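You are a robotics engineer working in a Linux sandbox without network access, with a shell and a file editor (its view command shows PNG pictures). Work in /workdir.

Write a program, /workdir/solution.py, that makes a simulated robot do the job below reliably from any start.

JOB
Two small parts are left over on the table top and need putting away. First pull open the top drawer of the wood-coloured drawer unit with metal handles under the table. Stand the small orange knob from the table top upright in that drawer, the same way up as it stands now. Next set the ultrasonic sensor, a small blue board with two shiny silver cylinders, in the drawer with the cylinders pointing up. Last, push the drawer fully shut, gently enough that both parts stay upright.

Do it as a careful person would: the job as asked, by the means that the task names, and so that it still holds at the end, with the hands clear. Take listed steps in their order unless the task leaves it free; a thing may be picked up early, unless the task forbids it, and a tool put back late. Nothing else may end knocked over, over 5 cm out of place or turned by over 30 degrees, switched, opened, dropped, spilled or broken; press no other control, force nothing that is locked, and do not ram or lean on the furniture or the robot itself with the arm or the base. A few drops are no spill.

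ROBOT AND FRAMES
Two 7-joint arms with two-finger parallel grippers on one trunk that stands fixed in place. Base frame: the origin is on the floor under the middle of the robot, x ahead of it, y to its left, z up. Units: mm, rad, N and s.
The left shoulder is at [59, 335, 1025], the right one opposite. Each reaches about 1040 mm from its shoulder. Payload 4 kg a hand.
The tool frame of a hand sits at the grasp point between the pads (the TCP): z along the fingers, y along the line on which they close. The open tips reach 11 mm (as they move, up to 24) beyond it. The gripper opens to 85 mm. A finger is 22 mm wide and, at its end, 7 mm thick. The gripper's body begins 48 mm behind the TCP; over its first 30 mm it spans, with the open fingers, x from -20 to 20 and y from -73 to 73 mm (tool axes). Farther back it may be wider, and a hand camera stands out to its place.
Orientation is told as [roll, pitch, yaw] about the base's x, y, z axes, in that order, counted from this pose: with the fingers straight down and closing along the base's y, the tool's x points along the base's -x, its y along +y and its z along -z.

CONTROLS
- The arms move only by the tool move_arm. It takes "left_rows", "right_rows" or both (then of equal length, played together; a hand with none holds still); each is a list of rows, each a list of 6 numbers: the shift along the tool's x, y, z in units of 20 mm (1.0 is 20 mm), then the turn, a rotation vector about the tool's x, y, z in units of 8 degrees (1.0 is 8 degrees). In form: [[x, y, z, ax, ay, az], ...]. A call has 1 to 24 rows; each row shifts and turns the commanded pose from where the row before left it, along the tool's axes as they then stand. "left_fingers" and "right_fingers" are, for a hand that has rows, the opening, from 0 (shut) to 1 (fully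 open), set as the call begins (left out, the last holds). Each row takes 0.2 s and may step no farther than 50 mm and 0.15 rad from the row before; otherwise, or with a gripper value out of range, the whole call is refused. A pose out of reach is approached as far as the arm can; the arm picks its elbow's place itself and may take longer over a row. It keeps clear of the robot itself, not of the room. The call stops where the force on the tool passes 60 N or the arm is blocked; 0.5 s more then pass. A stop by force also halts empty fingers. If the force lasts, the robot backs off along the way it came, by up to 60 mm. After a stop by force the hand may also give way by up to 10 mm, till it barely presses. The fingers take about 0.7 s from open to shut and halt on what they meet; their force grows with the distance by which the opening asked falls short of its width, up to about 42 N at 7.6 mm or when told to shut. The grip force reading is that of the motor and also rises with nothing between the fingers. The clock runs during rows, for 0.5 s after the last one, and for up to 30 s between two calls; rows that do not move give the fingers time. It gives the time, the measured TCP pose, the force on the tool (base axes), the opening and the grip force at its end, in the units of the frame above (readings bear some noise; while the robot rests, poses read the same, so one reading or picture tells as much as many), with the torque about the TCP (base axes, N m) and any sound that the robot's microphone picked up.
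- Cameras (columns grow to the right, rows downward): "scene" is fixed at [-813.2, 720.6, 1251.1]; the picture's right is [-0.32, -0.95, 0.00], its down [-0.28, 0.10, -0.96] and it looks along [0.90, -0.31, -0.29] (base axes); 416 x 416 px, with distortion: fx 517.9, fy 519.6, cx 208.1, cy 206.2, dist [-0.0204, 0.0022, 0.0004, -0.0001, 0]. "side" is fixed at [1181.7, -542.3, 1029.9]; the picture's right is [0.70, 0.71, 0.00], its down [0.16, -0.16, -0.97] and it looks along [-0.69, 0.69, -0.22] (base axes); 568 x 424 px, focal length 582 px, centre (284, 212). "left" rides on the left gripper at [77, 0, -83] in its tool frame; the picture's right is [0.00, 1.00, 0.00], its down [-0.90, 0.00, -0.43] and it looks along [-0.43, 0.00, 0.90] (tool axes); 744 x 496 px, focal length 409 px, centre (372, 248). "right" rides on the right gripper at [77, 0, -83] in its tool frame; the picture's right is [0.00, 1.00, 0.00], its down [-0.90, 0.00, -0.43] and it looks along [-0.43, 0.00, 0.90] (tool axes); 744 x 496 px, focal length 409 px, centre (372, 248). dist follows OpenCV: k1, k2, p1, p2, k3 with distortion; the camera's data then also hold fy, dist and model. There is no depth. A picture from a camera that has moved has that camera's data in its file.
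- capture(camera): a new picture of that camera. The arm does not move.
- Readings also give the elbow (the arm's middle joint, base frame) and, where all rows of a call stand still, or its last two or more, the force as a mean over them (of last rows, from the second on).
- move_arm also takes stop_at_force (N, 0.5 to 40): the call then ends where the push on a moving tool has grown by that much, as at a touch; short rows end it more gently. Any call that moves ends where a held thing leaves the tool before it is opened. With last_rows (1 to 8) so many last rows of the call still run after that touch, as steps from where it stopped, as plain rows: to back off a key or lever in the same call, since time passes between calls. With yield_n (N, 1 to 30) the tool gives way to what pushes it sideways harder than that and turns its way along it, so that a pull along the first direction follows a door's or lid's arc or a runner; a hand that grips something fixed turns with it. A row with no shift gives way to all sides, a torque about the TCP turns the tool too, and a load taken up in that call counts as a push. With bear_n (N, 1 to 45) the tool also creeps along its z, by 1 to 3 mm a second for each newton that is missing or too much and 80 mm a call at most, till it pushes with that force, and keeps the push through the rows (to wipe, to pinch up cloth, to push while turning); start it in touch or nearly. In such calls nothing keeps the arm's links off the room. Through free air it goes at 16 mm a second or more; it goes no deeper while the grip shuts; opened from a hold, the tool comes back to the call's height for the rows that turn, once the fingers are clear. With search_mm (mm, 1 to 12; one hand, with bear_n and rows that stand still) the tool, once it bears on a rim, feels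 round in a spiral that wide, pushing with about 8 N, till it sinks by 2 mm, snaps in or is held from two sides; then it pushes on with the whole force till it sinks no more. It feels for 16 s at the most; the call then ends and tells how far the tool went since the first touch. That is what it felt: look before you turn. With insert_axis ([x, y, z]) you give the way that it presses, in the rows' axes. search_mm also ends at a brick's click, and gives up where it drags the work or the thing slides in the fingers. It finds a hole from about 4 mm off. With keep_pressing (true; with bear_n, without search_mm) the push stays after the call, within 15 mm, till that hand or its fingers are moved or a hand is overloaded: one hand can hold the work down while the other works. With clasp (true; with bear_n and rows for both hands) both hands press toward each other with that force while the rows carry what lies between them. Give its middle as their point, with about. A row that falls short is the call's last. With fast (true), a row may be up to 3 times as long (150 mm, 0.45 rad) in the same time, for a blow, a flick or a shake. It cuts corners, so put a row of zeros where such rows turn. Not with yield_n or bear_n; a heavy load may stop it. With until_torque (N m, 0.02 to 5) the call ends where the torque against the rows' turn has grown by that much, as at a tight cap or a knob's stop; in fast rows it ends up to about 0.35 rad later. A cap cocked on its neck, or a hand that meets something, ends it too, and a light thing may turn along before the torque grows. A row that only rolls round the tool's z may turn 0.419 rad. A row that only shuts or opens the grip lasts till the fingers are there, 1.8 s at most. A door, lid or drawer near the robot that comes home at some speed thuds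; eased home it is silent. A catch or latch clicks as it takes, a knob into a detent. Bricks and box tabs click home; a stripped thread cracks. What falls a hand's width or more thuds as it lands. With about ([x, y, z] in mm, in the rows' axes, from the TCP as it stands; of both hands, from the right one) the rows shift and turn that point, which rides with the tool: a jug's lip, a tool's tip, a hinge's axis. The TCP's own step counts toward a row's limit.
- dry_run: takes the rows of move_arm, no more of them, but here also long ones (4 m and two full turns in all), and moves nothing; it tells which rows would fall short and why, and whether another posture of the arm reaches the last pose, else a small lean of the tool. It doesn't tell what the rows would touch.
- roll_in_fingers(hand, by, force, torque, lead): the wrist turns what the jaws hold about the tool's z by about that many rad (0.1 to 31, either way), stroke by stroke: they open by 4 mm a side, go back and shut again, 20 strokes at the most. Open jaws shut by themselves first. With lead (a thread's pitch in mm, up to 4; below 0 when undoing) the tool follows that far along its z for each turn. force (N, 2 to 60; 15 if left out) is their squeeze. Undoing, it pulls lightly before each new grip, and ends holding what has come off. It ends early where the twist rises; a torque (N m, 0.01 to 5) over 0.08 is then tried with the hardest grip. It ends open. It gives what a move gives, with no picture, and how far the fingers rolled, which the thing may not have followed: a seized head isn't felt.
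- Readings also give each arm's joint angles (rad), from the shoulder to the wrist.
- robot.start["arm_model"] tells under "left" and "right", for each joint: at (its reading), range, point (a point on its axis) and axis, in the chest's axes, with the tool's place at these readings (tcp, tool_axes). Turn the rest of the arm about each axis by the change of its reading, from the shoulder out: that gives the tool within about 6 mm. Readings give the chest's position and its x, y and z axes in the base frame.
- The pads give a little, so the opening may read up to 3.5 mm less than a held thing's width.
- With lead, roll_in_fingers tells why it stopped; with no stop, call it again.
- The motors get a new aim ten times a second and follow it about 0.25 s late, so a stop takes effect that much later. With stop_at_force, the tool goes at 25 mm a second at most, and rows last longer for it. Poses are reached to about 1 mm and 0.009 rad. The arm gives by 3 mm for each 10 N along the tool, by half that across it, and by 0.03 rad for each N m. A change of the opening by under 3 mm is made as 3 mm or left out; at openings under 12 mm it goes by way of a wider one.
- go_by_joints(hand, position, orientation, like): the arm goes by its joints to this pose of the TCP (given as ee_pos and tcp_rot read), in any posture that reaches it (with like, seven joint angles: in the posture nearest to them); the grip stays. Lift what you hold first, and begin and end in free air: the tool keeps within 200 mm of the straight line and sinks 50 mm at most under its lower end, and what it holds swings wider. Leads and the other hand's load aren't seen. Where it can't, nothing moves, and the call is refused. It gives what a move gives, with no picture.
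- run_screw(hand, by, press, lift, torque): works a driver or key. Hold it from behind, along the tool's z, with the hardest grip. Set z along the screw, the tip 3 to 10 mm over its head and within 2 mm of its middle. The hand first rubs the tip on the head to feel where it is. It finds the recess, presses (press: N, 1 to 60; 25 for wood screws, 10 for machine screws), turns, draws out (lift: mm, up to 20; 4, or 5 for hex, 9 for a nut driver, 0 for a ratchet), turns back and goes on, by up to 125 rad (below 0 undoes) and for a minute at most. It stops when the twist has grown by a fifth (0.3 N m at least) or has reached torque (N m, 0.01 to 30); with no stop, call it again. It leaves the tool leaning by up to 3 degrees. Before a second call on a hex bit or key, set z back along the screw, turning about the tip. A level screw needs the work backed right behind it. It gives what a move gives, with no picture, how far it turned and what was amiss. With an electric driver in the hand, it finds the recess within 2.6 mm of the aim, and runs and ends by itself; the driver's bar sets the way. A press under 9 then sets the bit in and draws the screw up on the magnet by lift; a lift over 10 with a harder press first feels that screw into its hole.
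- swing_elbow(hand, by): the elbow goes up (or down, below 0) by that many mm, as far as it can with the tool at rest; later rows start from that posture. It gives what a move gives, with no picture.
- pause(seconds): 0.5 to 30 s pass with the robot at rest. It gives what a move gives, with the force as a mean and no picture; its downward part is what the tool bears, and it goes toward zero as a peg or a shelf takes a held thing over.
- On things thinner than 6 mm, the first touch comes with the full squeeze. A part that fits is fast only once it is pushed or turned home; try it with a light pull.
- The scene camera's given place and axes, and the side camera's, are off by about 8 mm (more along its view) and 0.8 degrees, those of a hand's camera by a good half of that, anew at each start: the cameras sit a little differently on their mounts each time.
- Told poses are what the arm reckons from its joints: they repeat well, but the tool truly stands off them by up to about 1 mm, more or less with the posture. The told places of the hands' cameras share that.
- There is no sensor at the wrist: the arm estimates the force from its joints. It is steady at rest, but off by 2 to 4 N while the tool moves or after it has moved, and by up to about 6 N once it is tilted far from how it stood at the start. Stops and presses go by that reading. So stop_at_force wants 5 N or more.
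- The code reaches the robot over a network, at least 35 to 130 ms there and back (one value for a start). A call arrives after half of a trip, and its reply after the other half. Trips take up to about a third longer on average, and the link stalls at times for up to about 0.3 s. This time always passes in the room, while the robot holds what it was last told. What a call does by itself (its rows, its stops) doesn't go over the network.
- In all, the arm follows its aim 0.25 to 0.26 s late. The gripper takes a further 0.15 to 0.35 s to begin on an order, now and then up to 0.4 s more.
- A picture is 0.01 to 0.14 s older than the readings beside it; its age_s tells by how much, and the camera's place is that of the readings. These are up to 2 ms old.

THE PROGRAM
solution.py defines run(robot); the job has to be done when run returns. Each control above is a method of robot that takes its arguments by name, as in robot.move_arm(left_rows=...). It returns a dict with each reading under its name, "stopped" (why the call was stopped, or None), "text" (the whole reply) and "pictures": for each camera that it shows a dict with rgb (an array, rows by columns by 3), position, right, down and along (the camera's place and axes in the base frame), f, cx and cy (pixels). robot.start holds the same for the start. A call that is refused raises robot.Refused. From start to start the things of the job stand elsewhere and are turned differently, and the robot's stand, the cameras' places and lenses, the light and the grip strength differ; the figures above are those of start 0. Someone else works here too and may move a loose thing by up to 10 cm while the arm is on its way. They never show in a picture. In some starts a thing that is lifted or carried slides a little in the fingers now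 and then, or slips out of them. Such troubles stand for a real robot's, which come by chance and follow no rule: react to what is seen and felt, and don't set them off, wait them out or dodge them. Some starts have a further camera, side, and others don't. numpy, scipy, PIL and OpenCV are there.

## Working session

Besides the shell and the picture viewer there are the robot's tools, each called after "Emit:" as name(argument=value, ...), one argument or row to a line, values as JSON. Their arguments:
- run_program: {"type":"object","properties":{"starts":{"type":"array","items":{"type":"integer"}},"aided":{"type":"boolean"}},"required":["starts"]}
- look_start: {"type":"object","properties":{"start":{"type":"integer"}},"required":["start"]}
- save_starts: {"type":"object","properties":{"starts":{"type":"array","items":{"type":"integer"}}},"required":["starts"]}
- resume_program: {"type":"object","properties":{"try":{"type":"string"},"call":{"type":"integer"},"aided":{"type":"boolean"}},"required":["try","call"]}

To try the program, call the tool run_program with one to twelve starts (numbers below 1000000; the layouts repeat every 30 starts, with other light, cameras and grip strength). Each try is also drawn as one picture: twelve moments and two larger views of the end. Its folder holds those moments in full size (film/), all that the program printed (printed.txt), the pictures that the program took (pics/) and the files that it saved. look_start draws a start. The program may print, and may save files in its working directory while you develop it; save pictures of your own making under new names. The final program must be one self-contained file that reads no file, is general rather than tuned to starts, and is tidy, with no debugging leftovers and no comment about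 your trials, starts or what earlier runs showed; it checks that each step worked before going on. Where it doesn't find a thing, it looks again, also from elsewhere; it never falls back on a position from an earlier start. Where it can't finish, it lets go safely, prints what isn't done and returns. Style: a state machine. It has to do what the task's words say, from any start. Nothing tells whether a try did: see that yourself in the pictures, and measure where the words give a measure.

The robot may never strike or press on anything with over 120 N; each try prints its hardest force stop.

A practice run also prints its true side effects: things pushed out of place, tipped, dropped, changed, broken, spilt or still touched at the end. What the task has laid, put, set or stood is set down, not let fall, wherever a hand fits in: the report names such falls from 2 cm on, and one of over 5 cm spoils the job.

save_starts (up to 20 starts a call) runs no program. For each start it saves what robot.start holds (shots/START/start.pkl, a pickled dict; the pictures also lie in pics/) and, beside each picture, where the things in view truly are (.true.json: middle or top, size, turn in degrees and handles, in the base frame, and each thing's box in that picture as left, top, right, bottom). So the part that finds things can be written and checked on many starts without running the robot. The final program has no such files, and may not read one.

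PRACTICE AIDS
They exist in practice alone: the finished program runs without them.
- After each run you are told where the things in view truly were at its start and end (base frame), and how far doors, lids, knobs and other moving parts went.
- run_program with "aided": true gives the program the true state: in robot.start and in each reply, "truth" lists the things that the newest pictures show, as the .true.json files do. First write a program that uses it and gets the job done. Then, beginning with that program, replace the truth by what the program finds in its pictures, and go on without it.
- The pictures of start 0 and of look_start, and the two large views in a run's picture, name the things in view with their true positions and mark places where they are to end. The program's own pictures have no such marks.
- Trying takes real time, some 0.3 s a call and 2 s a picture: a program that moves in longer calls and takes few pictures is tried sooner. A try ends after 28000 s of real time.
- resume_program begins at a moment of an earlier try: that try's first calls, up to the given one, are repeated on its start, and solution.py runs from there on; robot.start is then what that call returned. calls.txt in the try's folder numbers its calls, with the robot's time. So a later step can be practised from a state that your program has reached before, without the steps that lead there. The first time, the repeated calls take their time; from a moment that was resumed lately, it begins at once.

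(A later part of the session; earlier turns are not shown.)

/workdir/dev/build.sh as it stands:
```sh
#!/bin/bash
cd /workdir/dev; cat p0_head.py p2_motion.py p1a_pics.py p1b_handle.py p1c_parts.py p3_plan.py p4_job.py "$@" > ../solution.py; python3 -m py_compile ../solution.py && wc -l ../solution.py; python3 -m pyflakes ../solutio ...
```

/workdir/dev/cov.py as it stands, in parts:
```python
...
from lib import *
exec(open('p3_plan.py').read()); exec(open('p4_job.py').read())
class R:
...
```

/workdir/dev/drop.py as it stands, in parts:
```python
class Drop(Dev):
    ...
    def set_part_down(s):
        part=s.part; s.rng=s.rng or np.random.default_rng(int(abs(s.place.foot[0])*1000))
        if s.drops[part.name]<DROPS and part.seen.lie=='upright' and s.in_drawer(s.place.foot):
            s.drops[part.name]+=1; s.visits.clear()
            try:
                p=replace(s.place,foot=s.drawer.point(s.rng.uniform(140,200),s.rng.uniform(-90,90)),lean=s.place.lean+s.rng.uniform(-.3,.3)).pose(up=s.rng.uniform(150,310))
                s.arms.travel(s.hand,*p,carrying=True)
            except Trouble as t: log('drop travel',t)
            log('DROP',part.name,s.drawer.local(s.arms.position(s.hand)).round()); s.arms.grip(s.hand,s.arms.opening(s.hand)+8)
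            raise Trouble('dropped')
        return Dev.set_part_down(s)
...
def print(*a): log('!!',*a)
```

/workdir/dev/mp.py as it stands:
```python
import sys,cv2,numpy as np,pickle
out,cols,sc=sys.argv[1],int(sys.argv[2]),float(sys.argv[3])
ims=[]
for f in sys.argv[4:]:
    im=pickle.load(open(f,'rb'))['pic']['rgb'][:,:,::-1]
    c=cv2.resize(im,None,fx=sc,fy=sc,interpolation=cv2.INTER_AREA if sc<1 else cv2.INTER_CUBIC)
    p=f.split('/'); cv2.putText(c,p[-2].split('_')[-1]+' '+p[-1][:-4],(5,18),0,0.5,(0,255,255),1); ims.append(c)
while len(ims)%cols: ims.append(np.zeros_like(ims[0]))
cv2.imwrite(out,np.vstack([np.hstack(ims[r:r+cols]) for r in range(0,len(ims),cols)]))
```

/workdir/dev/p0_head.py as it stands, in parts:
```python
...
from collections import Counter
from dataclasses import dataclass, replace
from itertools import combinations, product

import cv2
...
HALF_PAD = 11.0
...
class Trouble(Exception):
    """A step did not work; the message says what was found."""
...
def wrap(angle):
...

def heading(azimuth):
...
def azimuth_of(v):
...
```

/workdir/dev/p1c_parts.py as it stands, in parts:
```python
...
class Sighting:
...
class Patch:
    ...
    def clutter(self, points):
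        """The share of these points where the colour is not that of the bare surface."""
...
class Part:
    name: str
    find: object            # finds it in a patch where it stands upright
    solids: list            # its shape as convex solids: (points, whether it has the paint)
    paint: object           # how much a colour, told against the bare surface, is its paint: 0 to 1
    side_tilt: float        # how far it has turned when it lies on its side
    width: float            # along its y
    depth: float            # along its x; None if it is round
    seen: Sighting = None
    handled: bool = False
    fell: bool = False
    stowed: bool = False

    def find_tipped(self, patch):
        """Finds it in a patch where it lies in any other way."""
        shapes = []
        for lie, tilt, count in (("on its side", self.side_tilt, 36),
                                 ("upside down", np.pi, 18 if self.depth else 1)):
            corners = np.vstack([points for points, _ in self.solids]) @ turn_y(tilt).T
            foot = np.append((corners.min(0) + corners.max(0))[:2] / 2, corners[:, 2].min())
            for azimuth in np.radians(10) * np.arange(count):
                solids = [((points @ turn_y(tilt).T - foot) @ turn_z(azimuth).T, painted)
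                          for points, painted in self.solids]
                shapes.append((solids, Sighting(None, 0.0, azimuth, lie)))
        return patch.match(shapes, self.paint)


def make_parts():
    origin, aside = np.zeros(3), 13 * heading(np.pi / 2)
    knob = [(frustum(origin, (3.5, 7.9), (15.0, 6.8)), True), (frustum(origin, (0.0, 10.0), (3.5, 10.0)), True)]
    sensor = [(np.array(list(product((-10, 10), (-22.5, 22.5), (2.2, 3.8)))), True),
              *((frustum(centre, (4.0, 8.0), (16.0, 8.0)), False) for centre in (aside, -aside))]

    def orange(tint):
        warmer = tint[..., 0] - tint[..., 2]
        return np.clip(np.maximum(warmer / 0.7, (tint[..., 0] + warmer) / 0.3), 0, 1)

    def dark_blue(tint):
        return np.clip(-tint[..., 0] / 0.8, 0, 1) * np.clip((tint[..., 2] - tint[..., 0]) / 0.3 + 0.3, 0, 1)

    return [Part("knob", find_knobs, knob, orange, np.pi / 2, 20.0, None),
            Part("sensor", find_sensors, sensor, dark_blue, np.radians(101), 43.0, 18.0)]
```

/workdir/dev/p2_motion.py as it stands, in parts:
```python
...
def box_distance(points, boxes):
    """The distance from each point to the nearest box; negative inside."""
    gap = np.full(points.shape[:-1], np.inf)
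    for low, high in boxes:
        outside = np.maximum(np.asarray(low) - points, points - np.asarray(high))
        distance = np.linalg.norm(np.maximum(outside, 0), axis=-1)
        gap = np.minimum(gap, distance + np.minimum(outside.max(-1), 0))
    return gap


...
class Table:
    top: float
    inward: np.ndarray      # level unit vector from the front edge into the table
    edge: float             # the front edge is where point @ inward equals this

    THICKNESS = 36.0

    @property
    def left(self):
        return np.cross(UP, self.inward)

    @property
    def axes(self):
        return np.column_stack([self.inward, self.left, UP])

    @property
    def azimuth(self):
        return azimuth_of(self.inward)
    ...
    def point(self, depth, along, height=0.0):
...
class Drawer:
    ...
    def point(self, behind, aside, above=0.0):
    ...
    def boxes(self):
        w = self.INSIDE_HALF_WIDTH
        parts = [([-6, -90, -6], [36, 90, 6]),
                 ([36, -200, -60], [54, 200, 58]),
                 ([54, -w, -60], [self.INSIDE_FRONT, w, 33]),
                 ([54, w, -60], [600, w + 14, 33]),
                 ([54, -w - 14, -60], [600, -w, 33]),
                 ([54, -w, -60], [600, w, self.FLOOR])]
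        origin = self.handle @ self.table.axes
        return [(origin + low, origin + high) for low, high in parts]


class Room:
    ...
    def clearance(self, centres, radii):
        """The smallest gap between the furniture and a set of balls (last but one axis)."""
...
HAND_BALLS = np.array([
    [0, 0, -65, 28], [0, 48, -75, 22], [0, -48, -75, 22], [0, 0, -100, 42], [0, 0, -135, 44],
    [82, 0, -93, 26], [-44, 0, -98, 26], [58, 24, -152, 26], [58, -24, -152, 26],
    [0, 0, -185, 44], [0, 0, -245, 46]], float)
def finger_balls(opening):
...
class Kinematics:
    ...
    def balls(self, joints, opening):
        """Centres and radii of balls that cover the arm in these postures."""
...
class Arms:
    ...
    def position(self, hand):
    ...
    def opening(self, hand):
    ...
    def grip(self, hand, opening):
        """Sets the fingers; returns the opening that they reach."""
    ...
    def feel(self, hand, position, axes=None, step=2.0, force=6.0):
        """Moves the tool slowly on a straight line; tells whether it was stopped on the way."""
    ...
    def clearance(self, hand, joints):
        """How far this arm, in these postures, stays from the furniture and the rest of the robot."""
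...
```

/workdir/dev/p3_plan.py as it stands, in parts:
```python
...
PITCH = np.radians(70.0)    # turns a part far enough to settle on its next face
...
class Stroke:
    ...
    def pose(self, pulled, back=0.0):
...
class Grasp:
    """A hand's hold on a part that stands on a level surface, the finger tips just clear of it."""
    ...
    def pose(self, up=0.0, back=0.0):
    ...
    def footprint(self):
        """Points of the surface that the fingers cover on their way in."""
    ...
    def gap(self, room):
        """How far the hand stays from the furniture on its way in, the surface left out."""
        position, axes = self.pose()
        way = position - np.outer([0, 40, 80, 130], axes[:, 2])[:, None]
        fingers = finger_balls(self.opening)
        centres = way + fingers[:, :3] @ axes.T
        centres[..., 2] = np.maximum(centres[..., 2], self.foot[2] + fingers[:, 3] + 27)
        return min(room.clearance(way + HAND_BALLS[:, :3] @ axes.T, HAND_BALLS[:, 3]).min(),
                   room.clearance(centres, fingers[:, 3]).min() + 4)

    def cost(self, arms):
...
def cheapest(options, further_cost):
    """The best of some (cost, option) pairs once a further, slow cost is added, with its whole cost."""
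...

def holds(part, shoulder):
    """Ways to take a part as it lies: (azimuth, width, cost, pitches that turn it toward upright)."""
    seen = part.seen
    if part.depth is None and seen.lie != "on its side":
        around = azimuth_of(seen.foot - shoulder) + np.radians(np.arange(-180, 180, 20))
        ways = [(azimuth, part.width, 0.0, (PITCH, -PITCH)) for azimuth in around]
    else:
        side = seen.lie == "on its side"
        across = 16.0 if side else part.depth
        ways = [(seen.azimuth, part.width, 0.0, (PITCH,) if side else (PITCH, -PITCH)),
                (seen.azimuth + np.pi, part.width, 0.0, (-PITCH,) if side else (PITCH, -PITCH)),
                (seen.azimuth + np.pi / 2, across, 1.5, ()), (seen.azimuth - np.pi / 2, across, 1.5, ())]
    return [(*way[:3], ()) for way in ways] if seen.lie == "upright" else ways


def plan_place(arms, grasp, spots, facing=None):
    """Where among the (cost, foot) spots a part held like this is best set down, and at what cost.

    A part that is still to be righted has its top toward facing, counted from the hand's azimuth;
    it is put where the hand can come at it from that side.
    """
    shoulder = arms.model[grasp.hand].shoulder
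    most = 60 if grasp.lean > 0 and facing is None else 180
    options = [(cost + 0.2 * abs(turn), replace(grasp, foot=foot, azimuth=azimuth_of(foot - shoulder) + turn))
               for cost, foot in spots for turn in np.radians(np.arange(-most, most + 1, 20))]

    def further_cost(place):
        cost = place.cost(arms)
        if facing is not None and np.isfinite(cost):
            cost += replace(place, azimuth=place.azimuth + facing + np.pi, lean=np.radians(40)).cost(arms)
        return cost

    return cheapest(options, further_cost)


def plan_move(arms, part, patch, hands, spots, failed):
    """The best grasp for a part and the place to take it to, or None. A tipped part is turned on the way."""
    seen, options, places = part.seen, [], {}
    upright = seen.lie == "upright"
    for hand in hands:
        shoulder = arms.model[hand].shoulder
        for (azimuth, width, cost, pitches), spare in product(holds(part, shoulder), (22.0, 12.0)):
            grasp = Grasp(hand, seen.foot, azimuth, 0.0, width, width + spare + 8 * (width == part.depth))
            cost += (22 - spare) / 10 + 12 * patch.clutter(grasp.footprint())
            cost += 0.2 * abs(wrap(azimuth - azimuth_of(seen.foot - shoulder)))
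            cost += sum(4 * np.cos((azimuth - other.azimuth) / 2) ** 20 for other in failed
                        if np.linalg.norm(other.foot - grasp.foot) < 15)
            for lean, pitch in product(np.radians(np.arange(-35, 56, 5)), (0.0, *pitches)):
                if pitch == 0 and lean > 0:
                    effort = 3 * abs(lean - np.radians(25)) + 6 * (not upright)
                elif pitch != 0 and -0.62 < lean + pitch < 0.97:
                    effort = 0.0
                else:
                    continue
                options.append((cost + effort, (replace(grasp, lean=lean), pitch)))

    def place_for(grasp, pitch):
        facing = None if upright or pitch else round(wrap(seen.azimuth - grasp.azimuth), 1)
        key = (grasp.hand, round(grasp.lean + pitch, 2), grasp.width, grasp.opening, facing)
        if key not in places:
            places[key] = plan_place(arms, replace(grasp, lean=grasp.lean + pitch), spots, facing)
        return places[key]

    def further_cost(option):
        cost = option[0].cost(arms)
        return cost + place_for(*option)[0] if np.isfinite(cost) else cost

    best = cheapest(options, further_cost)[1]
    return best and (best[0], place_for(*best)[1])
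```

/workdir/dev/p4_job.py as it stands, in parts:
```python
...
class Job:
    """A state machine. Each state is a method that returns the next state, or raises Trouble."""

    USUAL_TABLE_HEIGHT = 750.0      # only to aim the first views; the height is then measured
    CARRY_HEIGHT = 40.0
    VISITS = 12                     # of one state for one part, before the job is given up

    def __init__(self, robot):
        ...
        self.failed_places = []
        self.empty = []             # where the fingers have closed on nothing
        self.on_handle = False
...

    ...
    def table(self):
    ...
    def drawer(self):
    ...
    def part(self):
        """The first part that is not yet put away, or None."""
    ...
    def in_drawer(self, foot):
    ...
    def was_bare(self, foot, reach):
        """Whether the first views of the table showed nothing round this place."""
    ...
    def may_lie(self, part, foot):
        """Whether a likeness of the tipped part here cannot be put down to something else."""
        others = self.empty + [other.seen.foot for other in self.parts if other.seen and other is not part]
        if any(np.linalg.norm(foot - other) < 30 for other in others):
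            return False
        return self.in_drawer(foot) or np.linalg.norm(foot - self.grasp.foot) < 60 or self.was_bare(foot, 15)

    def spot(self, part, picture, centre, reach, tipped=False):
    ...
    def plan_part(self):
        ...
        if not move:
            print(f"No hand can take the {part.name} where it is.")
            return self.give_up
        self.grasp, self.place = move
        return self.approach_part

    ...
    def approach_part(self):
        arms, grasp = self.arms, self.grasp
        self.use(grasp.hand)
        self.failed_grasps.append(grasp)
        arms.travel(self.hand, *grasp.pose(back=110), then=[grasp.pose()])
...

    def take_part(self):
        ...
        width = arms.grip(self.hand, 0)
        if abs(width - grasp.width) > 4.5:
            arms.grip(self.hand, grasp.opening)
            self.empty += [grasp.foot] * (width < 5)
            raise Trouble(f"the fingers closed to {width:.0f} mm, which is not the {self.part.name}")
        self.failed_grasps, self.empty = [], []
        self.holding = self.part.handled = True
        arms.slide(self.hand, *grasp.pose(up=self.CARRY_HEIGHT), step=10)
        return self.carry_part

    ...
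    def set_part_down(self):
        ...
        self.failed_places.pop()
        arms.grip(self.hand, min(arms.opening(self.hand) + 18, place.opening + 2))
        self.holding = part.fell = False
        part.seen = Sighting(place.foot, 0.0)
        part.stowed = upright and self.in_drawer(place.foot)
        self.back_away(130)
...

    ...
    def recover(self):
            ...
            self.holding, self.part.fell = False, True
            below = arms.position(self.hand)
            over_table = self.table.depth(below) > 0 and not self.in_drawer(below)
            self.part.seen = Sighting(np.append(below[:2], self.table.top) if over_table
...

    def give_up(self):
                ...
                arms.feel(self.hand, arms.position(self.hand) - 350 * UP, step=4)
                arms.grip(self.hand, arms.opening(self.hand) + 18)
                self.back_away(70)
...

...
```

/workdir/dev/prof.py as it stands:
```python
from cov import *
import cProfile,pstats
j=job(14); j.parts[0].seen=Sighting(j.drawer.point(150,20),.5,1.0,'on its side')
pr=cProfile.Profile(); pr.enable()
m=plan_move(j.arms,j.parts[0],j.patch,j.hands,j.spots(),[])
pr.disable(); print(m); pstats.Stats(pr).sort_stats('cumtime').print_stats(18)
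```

```bash
cd /workdir/dev; cp -r /workdir/dev /tmp/dev_bak1 2>/dev/null; python3 - <<'E'
import re
def sub(f,a,b):
    s=open(f).read(); assert s.count(a)==1,(f,a,s.count(a)); open(f,'w').write(s.replace(a,b))
sub('p0_head.py','from dataclasses import dataclass, replace\n','from dataclasses import dataclass, replace\nfrom functools import cached_property\n')
sub('p2_motion.py','''    gap = np.full(points.shape[:-1], np.inf)
    for low, high in boxes:
        outside = np.maximum(np.asarray(low) - points, points - np.asarray(high))
        distance = np.linalg.norm(np.maximum(outside, 0), axis=-1)
        gap = np.minimum(gap, distance + np.minimum(outside.max(-1), 0))
    return gap
''','''    low, high = np.array(boxes, float).transpose(1, 2, 0)
    outside = np.array([np.maximum(low[axis] - points[..., axis, None], points[..., axis, None] - high[axis])
                        for axis in range(3)])
    return (np.sqrt((np.maximum(outside, 0) ** 2).sum(0)) + np.minimum(outside.max(0), 0)).min(-1)
''')
sub('p2_motion.py','''    @property
    def left(self):''','''    @cached_property
    def left(self):''')
sub('p2_motion.py','''    @property
    def axes(self):
        return np.column_stack''','''    @cached_property
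    def axes(self):
        return np.column_stack''')
sub('p2_motion.py','''        origin = self.handle @ self.table.axes
        return [(origin + low, origin + high) for low, high in parts]''','''        return list(self.handle @ self.table.axes + parts)''')
sub('p3_plan.py','''        way = position - np.outer([0, 40, 80, 130], axes[:, 2])[:, None]
        fingers = finger_balls(self.opening)
        centres = way + fingers[:, :3] @ axes.T
        centres[..., 2] = np.maximum(centres[..., 2], self.foot[2] + fingers[:, 3] + 27)
        return min(room.clearance(way + HAND_BALLS[:, :3] @ axes.T, HAND_BALLS[:, 3]).min(),
                   room.clearance(centres, fingers[:, 3]).min() + 4)
''','''        balls = np.vstack([finger_balls(self.opening) - [0, 0, 0, 4], HAND_BALLS])
        centres = position - np.outer([0, 40, 80, 130], axes[:, 2])[:, None] + balls[:, :3] @ axes.T
        centres[:, :6, 2] = np.maximum(centres[:, :6, 2], self.foot[2] + balls[:6, 3] + 31)
        return room.clearance(centres, balls[:, 3]).min()
''')
s=open('p3_plan.py').read()
a=s.index('def holds('); b=s.index('def plan_place(')
s=s[:a]+'''def holds(part, shoulder):
    """Ways to take a part as it lies: (azimuth, width, cost, pitches that turn it toward upright).

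    A tipped part may also be taken askew; the closing fingers then draw it straight.
    """
    seen = part.seen
    upright, side = seen.lie == "upright", seen.lie == "on its side"
    ahead, back = ((), ()) if upright else ((PITCH,), (-PITCH,)) if side else ((PITCH, -PITCH),) * 2
    if part.depth is None and not side:
        around = azimuth_of(seen.foot - shoulder) + np.radians(np.arange(-180, 180, 20))
        return [(azimuth, part.width, 0.0, ahead) for azimuth in around]
    ways = [(seen.azimuth, part.width, 0.0, ahead), (seen.azimuth + np.pi, part.width, 0.0, back)]
    across = part.height if side else part.depth
    for turn, skew in product((np.pi / 2, -np.pi / 2), np.radians([0] if upright else np.arange(-60, 61, 20))):
        width = across * np.cos(skew) + min(part.width, 2 * HALF_PAD + across) * abs(np.sin(skew))
        ways.append((seen.azimuth + turn + skew, width, 1.5 + 5 * abs(skew), ()))
    return ways


'''+s[b:]
a=s.index('def plan_move(')
s=s[:a]+'''def plan_move(arms, part, patch, hands, spots, failed):
    """The best grasp for a part and the place to take it to, or None. A tipped part is turned on the way."""
    seen, options, places = part.seen, [], {}
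    upright = seen.lie == "upright"
    for hand in hands:
        shoulder = arms.model[hand].shoulder
        for (azimuth, width, cost, pitches), spare, shift in product(
                holds(part, shoulder), (22.0, 12.0), (0,) if upright else (0, -6, 6)):
            grasp = Grasp(hand, seen.foot + shift * heading(azimuth), azimuth, 0.0, width,
                          width + spare + 8 * (upright and width == part.depth))
            cost += (22 - spare) / 10 + abs(shift) / 3 + 12 * patch.clutter(grasp.footprint())
            cost += 0.2 * abs(wrap(azimuth - azimuth_of(seen.foot - shoulder)))
            cost += sum(4 * np.cos((azimuth - other.azimuth) / 2) ** 20 for other in failed
                        if np.linalg.norm(other.foot - grasp.foot) < 15)
            for lean, pitch in product(np.radians(np.arange(-35, 56, 5)), (0.0, *pitches)):
                if pitch == 0 and lean > 0:
                    effort = 3 * abs(lean - np.radians(25)) + 6 * (not upright)
                elif pitch != 0 and shift == 0 and -0.62 < lean + pitch < 0.97:
                    effort = 0.0
                else:
                    continue
                options.append((cost + effort, (replace(grasp, lean=lean), pitch)))

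    def place_for(grasp, pitch):
        quarters = None if upright or pitch else round((seen.azimuth - grasp.azimuth) / (np.pi / 2)) % 4
        if part.depth is None and seen.lie == "upside down" and not pitch:
            quarters = 2
        width = grasp.width if upright or pitch else part.width
        key = (grasp.hand, round(grasp.lean + pitch, 2), width, quarters)
        if key not in places:
            held = replace(grasp, lean=grasp.lean + pitch, width=width, opening=width + 22)
            places[key] = plan_place(arms, held, spots, quarters and quarters * np.pi / 2)
        return places[key]

    def further_cost(option):
        cost = option[0].cost(arms)
        return cost + place_for(*option)[0] if np.isfinite(cost) else cost

    best = cheapest(options, further_cost)[1]
    return best and (best[0], place_for(*best)[1])
'''
open('p3_plan.py','w').write(s)
sub('p1c_parts.py','''    depth: float            # along its x; None if it is round
''','''    depth: float            # along its x; None if it is round
    height: float
''')
sub('p1c_parts.py','np.pi / 2, 20.0, None)','np.pi / 2, 20.0, None, 15.0)')
sub('p1c_parts.py','43.0, 18.0)','43.0, 18.0, 16.0)')
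E
OMP_NUM_THREADS=1 python3 prof.py | cut -c1-150
```

```text
(Grasp(hand='right', foot=array([ 572., -150.,  490.]), azimuth=1.0, lean=np.float64(0.08726646259971647), width=20.0, opening=42.0), Grasp(hand='righ
         25507044 function calls (25507019 primitive calls) in 33.278 seconds

   Ordered by: cumulative time
   List reduced from 150 to 18 due to restriction <18>

   ncalls  tottime  percall  cumtime  percall filename:lineno(function)
        1    0.008    0.008   33.277   33.277 <string>:150(plan_move)
     26/1    0.055    0.002   33.251   33.251 <string>:99(cheapest)
      425    0.001    0.000   33.249    0.078 <string>:184(further_cost)
       92    0.005    0.000   32.903    0.358 <string>:173(place_for)
       25    0.079    0.003   32.897    1.316 <string>:130(plan_place)
    52942    0.219    0.000   32.546    0.001 <string>:86(cost)
    42618    0.134    0.000   32.444    0.001 <string>:141(further_cost)
    52942    1.095    0.000   12.857    0.000 <string>:78(gap)
    12971    0.315    0.000   11.312    0.001 parts:335(sequence)
    38913    0.068    0.000   10.578    0.000 parts:337(<genexpr>)
    25942    2.436    0.000   10.509    0.000 parts:228(postures)
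    91738    0.913    0.000    8.100    0.000 <string>:62(pose)
    65913    0.510    0.000    7.247    0.000 parts:167(clearance)
   313186    2.120    0.000    6.813    0.000 parts:48(turn_z)
    91738    0.605    0.000    6.805    0.000 parts:58(tool_axes)
   131826    3.418    0.000    5.589    0.000 parts:70(box_distance)
   182535    1.160    0.000    3.559    0.000 parts:53(turn_y)
```

```bash
cd /workdir/dev; python3 - <<'E'
def sub(f,a,b):
    s=open(f).read(); assert s.count(a)==1,(f,a,s.count(a)); open(f,'w').write(s.replace(a,b))
sub('p4_job.py','arms.grip(self.hand, min(arms.opening(self.hand) + 18, place.opening + 2))','arms.grip(self.hand, arms.opening(self.hand) + 18)')
sub('p4_job.py','''        if abs(width - grasp.width) > 4.5:''','''        narrowest = grasp.width if self.part.seen.lie == "upright" else self.part.height
        if not narrowest - 4.5 < width < grasp.width + 4.5:''')
E
export OMP_NUM_THREADS=1; (timeout 1500 python3 cov.py 0 2 4 > /tmp/c0.txt &  timeout 1500 python3 cov.py 1 2 4 > /tmp/c1.txt; wait); cat /tmp/c0.txt /tmp/c1.txt
```

```text
4 340 knob on its side (274, -152, 48) 0.5
6 340 knob on its side (260, 153, 75) 0.5
18 340 sensor upside down (120, 136, 101) 0.5
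26 340 knob on its side (80, -152, -162) 0.5
28 340 sensor on its side (186, 146, 64) 0.7
52 57 cpu mean 7.8 max 35.1
1 340 knob on its side (240, -152, 175) 0.5
11 340 knob on its side (80, 152, -19) 0.5
13 340 knob on its side (79, 152, -174) 0.5
51 54 cpu mean 9.4 max 29.2
```

```bash
cd /workdir/dev; python3 - <<'E'
def sub(f,a,b,n=1):
    s=open(f).read(); assert s.count(a)==n,(f,a,s.count(a)); open(f,'w').write(s.replace(a,b))
sub('p1c_parts.py','''    handled: bool = False
    fell: bool = False
    stowed: bool = False
''','''    left_at: np.ndarray = None      # where the fingers last had to do with it
    fell: bool = False
    stowed: bool = False

    @property
    def handled(self):
        return self.left_at is not None
''')
sub('p4_job.py','''        others = self.empty + [other.seen.foot for other in self.parts if other.seen and other is not part]
        if any(np.linalg.norm(foot - other) < 30 for other in others):
            return False
        return self.in_drawer(foot) or np.linalg.norm(foot - self.grasp.foot) < 60 or self.was_bare(foot, 15)
''','''        others = [(other.seen.foot, 25) for other in self.parts if other.seen and other is not part]
        if any(np.linalg.norm(foot - place) < near for place, near in others + [*product(self.ruled_out, [10])]):
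            return False
        away = np.linalg.norm((foot - part.left_at)[:2])
        return self.in_drawer(foot) or away < 60 or (away < 280 and self.was_bare(foot, 15))
''')
sub('p4_job.py','''        self.empty = []             # where the fingers have closed on nothing''','''        self.ruled_out = []         # likenesses of a tipped part that could not be taken''')
sub('p4_job.py','''            print(f"No hand can take the {part.name} where it is.")
            return self.give_up
''','''            self.ruled_out.append(part.seen.foot)
            raise Trouble(f"no hand can take the {part.name} where it is seen")
''')
sub('p4_job.py','self.empty += [grasp.foot] * (width < 5)','self.ruled_out += [grasp.foot] * (width < 5)')
sub('p4_job.py','''        self.failed_grasps, self.empty = [], []
        self.holding = self.part.handled = True
''','''        self.failed_grasps, self.ruled_out = [], []
        self.holding = True
''')
sub('p4_job.py','''        arms, grasp = self.arms, self.grasp
        touched = arms.feel(self.hand, *grasp.pose(up=-24), step=2.2)''','''        arms, grasp = self.arms, self.grasp
        self.part.left_at = grasp.foot
        touched = arms.feel(self.hand, *grasp.pose(up=-24), step=2.2)''')
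sub('p4_job.py','''        part.seen = Sighting(place.foot, 0.0)
''','''        part.seen, part.left_at = Sighting(place.foot, 0.0), place.foot
''')
sub('p4_job.py','''            below = arms.position(self.hand)
''','''            below = self.part.left_at = arms.position(self.hand)
''')
E
grep -n "handled\|left_at" p*.py drop.py tip.py spy.py | cut -c1-160
```

```text
p1c_parts.py:172:    left_at: np.ndarray = None      # where the fingers last had to do with it
p1c_parts.py:177:    def handled(self):
p1c_parts.py:178:        return self.left_at is not None
p4_job.py:99:        away = np.linalg.norm((foot - part.left_at)[:2])
p4_job.py:284:        drawer = [self.drawer_middle() + self.table.left * aside for aside in (-70, 70) if part.handled]
p4_job.py:289:            seen = self.spot(part, picture, place, 170 if in_drawer else 330, tipped=part.handled)
p4_job.py:298:                picture = self.look(hint, 25, 220 if part.handled else 270)
p4_job.py:299:                seen = self.spot(part, picture, hint, 150, tipped=part.handled)
p4_job.py:352:        self.part.left_at = grasp.foot
p4_job.py:403:        part.seen, part.left_at = Sighting(place.foot, 0.0), place.foot
p4_job.py:429:            below = self.part.left_at = arms.position(self.hand)
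drop.py:17:        if t and part.handled: log('TRUE',part.name,s.drawer.local(np.array(t[0]['centre'])).round(),'tilt',t[0]['tilt'],'yaw',t[0]['yaw'],'seen',par
tip.py:18:        if not part.handled: return Dev.find_part(s)
```

```bash
cd /workdir/dev; sed -i 's/VISITS = 12 /VISITS = 20 /' p4_job.py; python3 - <<'E'
s=open('drop.py').read()
s=s.replace("foot=s.drawer.point(s.rng.uniform(140,200),s.rng.uniform(-90,90))","foot=s.drawer.point(*((s.rng.uniform(120,190),s.rng.choice([-1,1])*s.rng.uniform(125,142)) if s.rng.random()<.7 else (s.rng.uniform(90,105),s.rng.uniform(-90,90))))")
s=s.replace("s.place.lean+s.rng.uniform(-.3,.3)).pose(up=s.rng.uniform(150,310))","s.place.lean+s.rng.uniform(-.45,-.2)).pose(up=s.rng.uniform(120,220))").replace("DROPS=3","DROPS=2")
open('drop2.py','w').write(s)
E
./build.sh spy.py drop2.py
```

```text
1561 ../solution.py
```

Emit:
run_program(
  starts=[32,34,39,41,46],
  aided=true,
)

```text
start 32: the program ran to its end; ended at 571 s after 181 calls; force stops 0; side effects: range sensor tipped; range sensor was dropped, not set down; ultrasonic sensor was let fall 16 cm into its place; picture: runs/016_start32/film.png
truly, at the start (base frame, mm): top pedestal drawer middle [1003.0, -220.0, 503.0], slid to 0.0 (shut 0.0, open 455.0); spare knob middle [692.0, -191.0, 767.0], turned -56.0 degrees; ultrasonic sensor middle [872.0, -14.0, 768.0], turned 118.0 degrees; sponge middle [760.0, -510.0, 776.0]; pliers middle [818.0, -368.0, 768.0], turned -20.0 degrees; kitchen scale tare button middle [854.0, -555.0, 779.0], slid to -0.0 (shut 0.0, open 2.0)
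truly, at the end (base frame, mm): top pedestal drawer middle [662.0, -220.0, 503.0], slid to 340.3 (shut 0.0, open 455.0); spare knob middle [634.0, -169.0, 498.0], turned -37.0 degrees; top pedestal drawer inside top [723.0, -220.0, 490.0], turned -90.0 degrees; ultrasonic sensor middle [574.0, -75.0, 498.0], turned -82.0 degrees
truly, parts that move: top pedestal drawer slides from 0 (shut) to 455 (open) mm: 0 at the start, 0 to 340.4 on the way, 340.3 at the end; kitchen scale tare button slides from 0 (shut) to 2 (open) mm: -0 at the start, -0 to -0 on the way, -0 at the end; sprung contact slides from 0 (shut) to 3 (open) mm: 0 at the start, 0 to 0 on the way, 0 at the end; test key slides from 0 (shut) to 3 (open) mm: -0 at the start, -0 to -0 on the way, -0 at the end; ribbon span turns from 0 (shut) to 75 (open) degrees: 0.7 at the start, 0.7 to 0.7 on the way, 0.7 at the end; ribbon span turns from 0 (shut) to 75 (open) degrees: 0.7 at the start, 0.7 to 0.7 on the way, 0.7 at the end; solder wire turns from 0 (shut) to 70 (open) degrees: 0 at the start, 0 to 0 on the way, 0 at the end; solder wire turns from 0 (shut) to 70 (open) degrees: 0 at the start, 0 to 0 on the way, 0 at the end

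start 34: the program ran to its end; ended at 475 s after 177 calls; force stops 0; side effects: range sensor was dropped, not set down; picture: runs/016_start34/film.png
truly, at the start (base frame, mm): top pedestal drawer middle [953.0, -170.0, 503.0], slid to 0.0 (shut 0.0, open 455.0); spare knob middle [647.0, 232.0, 767.0], turned -30.0 degrees; ultrasonic sensor middle [801.0, 38.0, 768.0], turned -28.0 degrees; sponge middle [710.0, -460.0, 776.0]; pliers middle [768.0, -318.0, 768.0], turned -20.0 degrees; kitchen scale tare button middle [804.0, -505.0, 779.0], slid to -0.0 (shut 0.0, open 2.0); kitchen scale middle [890.0, -450.0, 769.0], turned -90.0 degrees
truly, at the end (base frame, mm): top pedestal drawer middle [953.0, -170.0, 503.0], slid to 0.0 (shut 0.0, open 455.0); spare knob middle [926.0, -122.0, 498.0], turned 128.0 degrees; ultrasonic sensor middle [803.0, -109.0, 498.0], turned -97.0 degrees
truly, parts that move: top pedestal drawer slides from 0 (shut) to 455 (open) mm: 0 at the start, 0 to 338.7 on the way, 0 at the end; kitchen scale tare button slides from 0 (shut) to 2 (open) mm: -0 at the start, -0 to -0 on the way, -0 at the end; test key slides from 0 (shut) to 3 (open) mm: -0 at the start, -0 to -0 on the way, -0 at the end; sprung contact slides from 0 (shut) to 3 (open) mm: 0 at the start, 0 to 0 on the way, 0 at the end; solder wire turns from 0 (shut) to 70 (open) degrees: 0 at the start, 0 to 0 on the way, 0 at the end; solder wire turns from 0 (shut) to 70 (open) degrees: 0 at the start, 0 to 0 on the way, 0 at the end; middle pedestal drawer slides from 0 (shut) to 455 (open) mm: 0 at the start, 0 to 0 on the way, 0 at the end; speed dial turns from -120 (shut) to 120 (open) degrees: -120 at the start, -120 to -120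 on the way, -120 at the end

start 39: the program ran to its end; ended at 476 s after 177 calls; force stops 0; side effects: range sensor was dropped, not set down; picture: runs/016_start39/film.png
truly, at the start (base frame, mm): top pedestal drawer middle [1003.0, -170.0, 503.0], slid to 0.0 (shut 0.0, open 455.0); spare knob middle [693.0, -226.0, 767.0], turned -1.0 degrees; ultrasonic sensor middle [827.0, -18.0, 768.0], turned 22.0 degrees; sponge middle [760.0, -460.0, 776.0]; pliers middle [818.0, -318.0, 768.0], turned -20.0 degrees; kitchen scale tare button middle [854.0, -505.0, 779.0], slid to -0.0 (shut 0.0, open 2.0)
truly, at the end (base frame, mm): top pedestal drawer middle [1003.0, -170.0, 503.0], slid to 0.1 (shut 0.0, open 455.0); spare knob middle [973.0, -118.0, 498.0], turned 129.0 degrees; ultrasonic sensor middle [854.0, -310.0, 498.0], turned -120.0 degrees
truly, parts that move: top pedestal drawer slides from 0 (shut) to 455 (open) mm: 0 at the start, 0 to 339 on the way, 0.1 at the end; kitchen scale tare button slides from 0 (shut) to 2 (open) mm: -0 at the start, -0 to -0 on the way, -0 at the end; test key slides from 0 (shut) to 3 (open) mm: -0 at the start, -0 to -0 on the way, -0 at the end; sprung contact slides from 0 (shut) to 3 (open) mm: 0 at the start, 0 to 0 on the way, 0 at the end; solder wire turns from 0 (shut) to 70 (open) degrees: 0 at the start, 0 to 0 on the way, 0 at the end; solder wire turns from 0 (shut) to 70 (open) degrees: 0 at the start, 0 to 0 on the way, 0 at the end; middle pedestal drawer slides from 0 (shut) to 455 (open) mm: 0 at the start, 0 to 0 on the way, 0 at the end; fume fan switch turns from 11 (shut) to -11 (open) degrees: 11 at the start, 11 to 11 on the way, 11 at the end

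start 41: the program ran to its end; ended at 496 s after 181 calls; force stops 0; side effects: range sensor was dropped, not set down; spare knob was dropped, not set down; picture: runs/016_start41/film.png
truly, at the start (base frame, mm): top pedestal drawer middle [1003.0, -220.0, 503.0], slid to 0.0 (shut 0.0, open 455.0); spare knob middle [808.0, 136.0, 767.0], turned 59.0 degrees; ultrasonic sensor middle [885.0, -44.0, 768.0], turned 63.0 degrees
truly, at the end (base frame, mm): top pedestal drawer middle [1003.0, -220.0, 503.0], slid to 0.0 (shut 0.0, open 455.0); spare knob middle [959.0, -168.0, 498.0], turned -9.0 degrees; ultrasonic sensor middle [849.0, -160.0, 498.0], turned 12.0 degrees
truly, parts that move: top pedestal drawer slides from 0 (shut) to 455 (open) mm: 0 at the start, 0 to 335.9 on the way, 0 at the end; sprung contact slides from 0 (shut) to 3 (open) mm: 0 at the start, 0 to 0 on the way, 0 at the end; test key slides from 0 (shut) to 3 (open) mm: -0 at the start, -0 to -0 on the way, -0 at the end; ribbon span turns from 0 (shut) to 75 (open) degrees: 0.7 at the start, 0.7 to 0.7 on the way, 0.7 at the end; kitchen scale tare button slides from 0 (shut) to 2 (open) mm: -0 at the start, -0 to -0 on the way, -0 at the end; solder wire turns from 0 (shut) to 70 (open) degrees: 0 at the start, 0 to 0 on the way, 0 at the end; solder wire turns from 0 (shut) to 70 (open) degrees: 0 at the start, 0 to 0 on the way, 0 at the end; middle pedestal drawer slides from 0 (shut) to 455 (open) mm: 0 at the start, 0 to 0 on the way, 0 at the end

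start 46: the program ran to its end; ended at 631 s after 182 calls; force stops 0; side effects: range sensor tipped; spare knob was dropped, not set down; spare knob was let fall 16 cm into its place; ultrasonic sensor was let fall 3 cm into its place; picture: runs/016_start46/film.png
truly, at the start (base frame, mm): top pedestal drawer middle [1053.0, -170.0, 503.0], slid to 0.0 (shut 0.0, open 455.0); spare knob middle [834.0, 127.0, 767.0], turned 162.0 degrees; ultrasonic sensor middle [886.0, -209.0, 768.0], turned 107.0 degrees; sponge middle [810.0, -460.0, 776.0]; pliers middle [868.0, -318.0, 768.0], turned -20.0 degrees; kitchen scale tare button middle [904.0, -505.0, 779.0], slid to -0.0 (shut 0.0, open 2.0)
truly, at the end (base frame, mm): top pedestal drawer middle [713.0, -170.0, 503.0], slid to 339.4 (shut 0.0, open 455.0); spare knob middle [586.0, -321.0, 498.0], turned 156.0 degrees; top pedestal drawer inside top [774.0, -170.0, 490.0], turned -90.0 degrees; ultrasonic sensor middle [611.0, -110.0, 498.0], turned -99.0 degrees
truly, parts that move: top pedestal drawer slides from 0 (shut) to 455 (open) mm: 0 at the start, 0 to 339.4 on the way, 339.4 at the end; kitchen scale tare button slides from 0 (shut) to 2 (open) mm: -0 at the start, -0 to -0 on the way, -0 at the end; test key slides from 0 (shut) to 3 (open) mm: -0 at the start, -0 to -0 on the way, -0 at the end; sprung contact slides from 0 (shut) to 3 (open) mm: 0 at the start, 0 to 0 on the way, 0 at the end; solder wire turns from 0 (shut) to 70 (open) degrees: 0 at the start, 0 to 0 on the way, 0 at the end; solder wire turns from 0 (shut) to 70 (open) degrees: 0 at the start, 0 to 0 on the way, 0 at the end; middle pedestal drawer slides from 0 (shut) to 455 (open) mm: 0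 at the start, 0 to 0 on the way, 0 at the end; speed dial turns from -120 (shut) to 120 (open) degrees: -120 at the start, -120 to -120 on the way, -120 at the end
```

```bash
cd /workdir; for s in 32 34 39 41 46; do echo == $s; grep -E "DROP|TRUE|NOMOVE|GIVEUP|!!|STATE (approach|set_part)" runs/016_start$s/log.txt | grep -v "set_part_down: dropped" | sed 's/STATE //; s/; the commanded pose.*//' | cut -c1-150; done
```

```text
== 32
approach_part ('right', [691.0, -191.0, 760.0], 12, 25, 20.0, 'gap', 31)
DROP knob [159. 138. 138.]
TRUE knob [153. 134. -16.] tilt 0 yaw -31.0 seen upright 0.56 0 [-0. -1.]
approach_part ('right', [576.0, -86.0, 488.0], 85, 25, 20.0, 'gap', 21)
DROP knob [162. 118.  97.]
TRUE knob [ 85.  91. -14.] tilt 90 yaw -169.0 seen on its side 0.47 -80 [ 0. -0.]
approach_part ('right', [508.0, -128.0, 488.0], 190, 20, np.float64(15.0), 'gap', 5)
set_part_down ('right', [602.0, -269.0, 488.0], 26, 20, 20.0, 'gap', 31)
TRUE knob [179. -51. -14.] tilt 90 yaw 26.0 seen on its side 0.46 120 [-1. -0.]
approach_part ('right', [600.0, -270.0, 488.0], 120, -20, 20.0, 'gap', 31)
set_part_down ('right', [633.0, -170.0, 488.0], 56, 50, 20.0, 'gap', 30)
TRUE knob [211.  51. -16.] tilt 0 yaw -37.0 seen upright 0.64 0 [-0. -0.]
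approach_part ('right', [873.0, -17.0, 760.0], 28, 35, np.float64(18.0), 'gap', 31)
DROP sensor [176. 137. 170.]
!! The sensor is nowhere to be seen.
GIVEUP [('spare knob', array([211.,  51., -16.]), 0), ('ultrasonic sensor', array([151., 144., -16.]), 125)]
!! Not done: putting the sensor away, shutting the drawer.
== 34
approach_part ('left', [648.0, 231.0, 761.0], -10, 25, 20.0, 'gap', 31)
DROP knob [130. 145. 194.]
TRUE knob [121.  87. -15.] tilt 180 yaw 34.0 seen upside down 0.59 0 [ 2. -4.]
approach_part ('right', [499.0, -91.0, 487.0], -71, -30, 20.0, 'gap', 10)
set_part_down ('right', [586.0, -124.0, 487.0], 41, 40, 20.0, 'gap', 31)
TRUE knob [210.  52. -13.] tilt 90 yaw 132.0 seen on its side 0.58 40 [ 2. -4.]
approach_part ('right', [588.0, -126.0, 487.0], 40, 35, 20.0, 'gap', 31)
set_part_down ('right', [541.0, -199.0, 487.0], 95, 35, 20.0, 'gap', 19)
TRUE knob [164. -26. -13.] tilt 90 yaw -174.0 seen on its side 0.49 100 [ 1. -6.]
approach_part ('right', [541.0, -206.0, 487.0], 100, -30, 20.0, 'gap', 31)
set_part_down ('right', [586.0, -124.0, 487.0], 41, 40, 20.0, 'gap', 31)
TRUE knob [212.  52. -15.] tilt 0 yaw 128.0 seen upright 0.61 0 [ 1. -4.]
approach_part ('left', [798.0, 38.0, 761.0], 331, 25, 43.0, 'gap', 31)
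DROP sensor [ 96.  62. 138.]
TRUE sensor [ 88.  65. -15.] tilt 0 yaw -97.0 seen upright 0.86 81 [2. 1.]
approach_part ('right', [466.0, -108.0, 487.0], 171, 15, np.float64(18.0), 'gap', 10)
!! approach_part: the sensor is not seen where it was
TRUE sensor [ 88.  65. -15.] tilt 0 yaw -97.0 seen upright 0.86 81 [3. 1.]
approach_part ('right', [467.0, -108.0, 487.0], 171, 15, np.float64(18.0), 'gap', 10)
!! approach_part: the sensor is not seen where it was
TRUE sensor [ 88.  65. -15.] tilt 0 yaw -97.0 seen upright 0.86 82 [2. 1.]
NOMOVE
!! The job is done.
== 39
approach_part ('right', [693.0, -227.0, 760.0], 9, 25, 20.0, 'gap', 31)
DROP knob [152. -29. 118.]
TRUE knob [115.  13. -17.] tilt 180 yaw 135.0 seen upside down 0.61 0 [ 0. -1.]
approach_part ('right', [538.0, -158.0, 489.0], 60, -20, 20.0, 'gap', 6)
set_part_down ('right', [618.0, -121.0, 489.0], 61, 50, 20.0, 'gap', 30)
TRUE knob [194.  51. -15.] tilt 90 yaw 150.0 seen on its side 0.57 60 [-0. -1.]
approach_part ('right', [617.0, -121.0, 489.0], -30, 25, np.float64(15.0), 'gap', 31)
set_part_down ('right', [618.0, -221.0, 489.0], 31, 25, 20.0, 'gap', 31)
TRUE knob [193. -51. -15.] tilt 90 yaw -149.0 seen on its side 0.54 120 [ 1. -1.]
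approach_part ('right', [617.0, -223.0, 489.0], 120, -30, 20.0, 'gap', 31)
set_part_down ('right', [633.0, -121.0, 489.0], 40, 40, 20.0, 'gap', 31)
TRUE knob [212.  53. -17.] tilt 0 yaw 129.0 seen upright 0.62 0 [-0. -2.]
approach_part ('right', [823.0, -20.0, 760.0], 22, 25, 43.0, 'gap', 31)
DROP sensor [ 98. -46. 209.]
TRUE sensor [107. -41. -17.] tilt 0 yaw 33.0 seen upright 0.85 32 [-3. -3.]
approach_part ('right', [527.0, -214.0, 489.0], 212, 20, 43.0, 'gap', 9)
DROP sensor [ 133. -125.  187.]
TRUE sensor [  93. -140.  -17.] tilt 0 yaw -120.0 seen upright 0.85 60 [2. 3.]
!! The job is done.
== 41
approach_part ('left', [808.0, 136.0, 760.0], -15, 25, 20.0, 'gap', 31)
DROP knob [ 96.  -0. 172.]
TRUE knob [ 97.  12. -14.] tilt 90 yaw -92.0 seen on its side 0.52 0 [-1. -2.]
approach_part ('right', [522.0, -213.0, 488.0], 180, 15, 20.0, 'gap', 16)
set_part_down ('right', [591.0, -248.0, 488.0], -71, 15, 20.0, 'gap', 31)
TRUE knob [167. -23. -14.] tilt 90 yaw 19.0 seen on its side 0.51 110 [-0. -1.]
approach_part ('right', [593.0, -247.0, 488.0], 110, -25, 20.0, 'gap', 31)
set_part_down ('right', [621.0, -173.0, 488.0], 56, 45, 20.0, 'gap', 31)
TRUE knob [198.  55. -16.] tilt 0 yaw -9.0 seen upright 0.69 0 [-0. -2.]
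approach_part ('left', [883.0, -48.0, 760.0], -27, 40, np.float64(18.0), 'gap', 31)
!! approach_part: the sensor is not seen where it was
approach_part ('right', [807.0, -31.0, 760.0], 53, 25, 43.0, 'gap', 31)
DROP sensor [145. 133. 183.]
TRUE sensor [129. 122. -16.] tilt 0 yaw -25.0 seen upright 0.81 155 [-3.  0.]
approach_part ('right', [552.0, -101.0, 488.0], 65, 5, np.float64(18.0), 'gap', 7)
DROP sensor [ 93.  69. 150.]
TRUE sensor [ 88.  63. -16.] tilt 0 yaw 12.0 seen upright 0.85 -168 [-4. -2.]
!! The job is done.
== 46
approach_part ('left', [833.0, 127.0, 760.0], -15, 25, 20.0, 'gap', 31)
DROP knob [145.  86. 122.]
TRUE knob [151.  82. -17.] tilt 0 yaw 130.0 seen upright 0.6 0 [-1.  0.]
approach_part ('right', [623.0, -88.0, 489.0], 43, 10, 20.0, 'gap', 31)
DROP knob [ 134. -136.  170.]
!! The knob is nowhere to be seen.
GIVEUP [('spare knob', array([ 113., -151.,  -17.]), 0), ('ultrasonic sensor', array([413., -39., 253.]), 0)]
approach_part ('right', [886.0, -213.0, 760.0], 17, 25, np.float64(18.0), 'gap', 31)
DROP sensor [ 133. -135.  222.]
TRUE sensor [ 167. -143.  -17.] tilt 180 yaw 114.0 seen upside down 0.33 110 [ 0. -4.]
approach_part ('right', [641.0, -311.0, 489.0], 260, 5, np.float64(43.64101615137754), 'gap', 6)
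!! carry_part: stopped (right hand): the held thing left the tool
!! The sensor is nowhere to be seen.
GIVEUP [('spare knob', array([ 113., -151.,  -17.]), 0), ('ultrasonic sensor', array([138.,  60., -17.]), 125)]
!! Not done: putting the sensor away, shutting the drawer.
```

```bash
cd /workdir; grep -nE "spot|pic|GIVEUP|DROP" runs/016_start46/log.txt | sed -n '/DROP knob \[ 134/,/GIVEUP/p' | cut -c1-120 | head -30; ls runs/016_start32/c*.pkl | tail -16 | tr '\n' ' ' | sed 's/runs.016_start32.//g'
```

```text
114:DROP knob [ 134. -136.  170.]
125:   pic 15
126:   spot knob [ 631. -170.  489.] None
128:   pic 16
129:   spot knob [ 631. -240.  489.] None
131:   pic 17
132:   spot knob [ 632. -100.  489.] None
135:   pic 18
136:   spot knob [ 880. -170.  760.] None
138:   pic 19
139:   spot knob [881. 130. 760.] None
141:   pic 20
142:   spot knob [ 880. -420.  760.] None
146:   pic 21
147:   spot knob [881. 430. 760.] None
152:   pic 22
153:   spot knob [ 631. -240.  489.] None
155:   pic 23
156:   spot knob [ 632. -100.  489.] None
159:   pic 24
160:   spot knob [ 880. -170.  760.] None
162:   pic 25
163:   spot knob [881. 130. 760.] None
165:   pic 26
166:   spot knob [ 880. -420.  760.] None
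169:   pic 27
170:   spot knob [881. 430. 760.] None
173:GIVEUP [('spare knob', array([ 113., -151.,  -17.]), 0), ('ultrasonic sensor', array([413., -39., 253.]), 0)]
c26_find_part.pkl c27_find_part.pkl c28_find_part.pkl c29_find_part.pkl c30_find_part.pkl c31_find_part.pkl c32_find_part.pkl c33_find_part.pkl c34_find_part.pkl c35_find_part.pkl c36_find_part.pkl c37_find_part.pkl c38_find_part.pkl c39_find_part.pkl c40_find_part.pkl c41_find_part.pkl 
```

```bash
cd /workdir; python3 dev/mp.py view/a.jpg 3 0.7 runs/016_start46/c1[567]*.pkl runs/016_start46/c2[23]*.pkl runs/016_start32/c30*.pkl; ls runs/016_start46/c*.pkl | tail -18 | head -5; grep -nE "spot|pic|GIVEUP|DROP" runs/016_start32/log.txt | sed -n '/DROP sensor/,/GIVEUP/p' | cut -c1-120 | head -10
```

```text
runs/016_start46/c33_find_part.pkl
runs/016_start46/c34_find_part.pkl
runs/016_start46/c35_find_part.pkl
runs/016_start46/c36_find_part.pkl
runs/016_start46/c37_find_part.pkl
248:DROP sensor [176. 137. 170.]
259:   pic 26
260:   spot sensor [ 581. -219.  488.] ([574.1, -69.4, 488.2], 0.29, 90, 'upside down')
262:   pic 27
263:   spot sensor [574. -69. 488.] None
265:   pic 28
266:   spot sensor [ 581. -289.  488.] None
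268:   pic 29
269:   spot sensor [ 581. -149.  488.] ([573.4, -73.4, 488.2], 0.4, 100, 'upside down')
271:   pic 30
```

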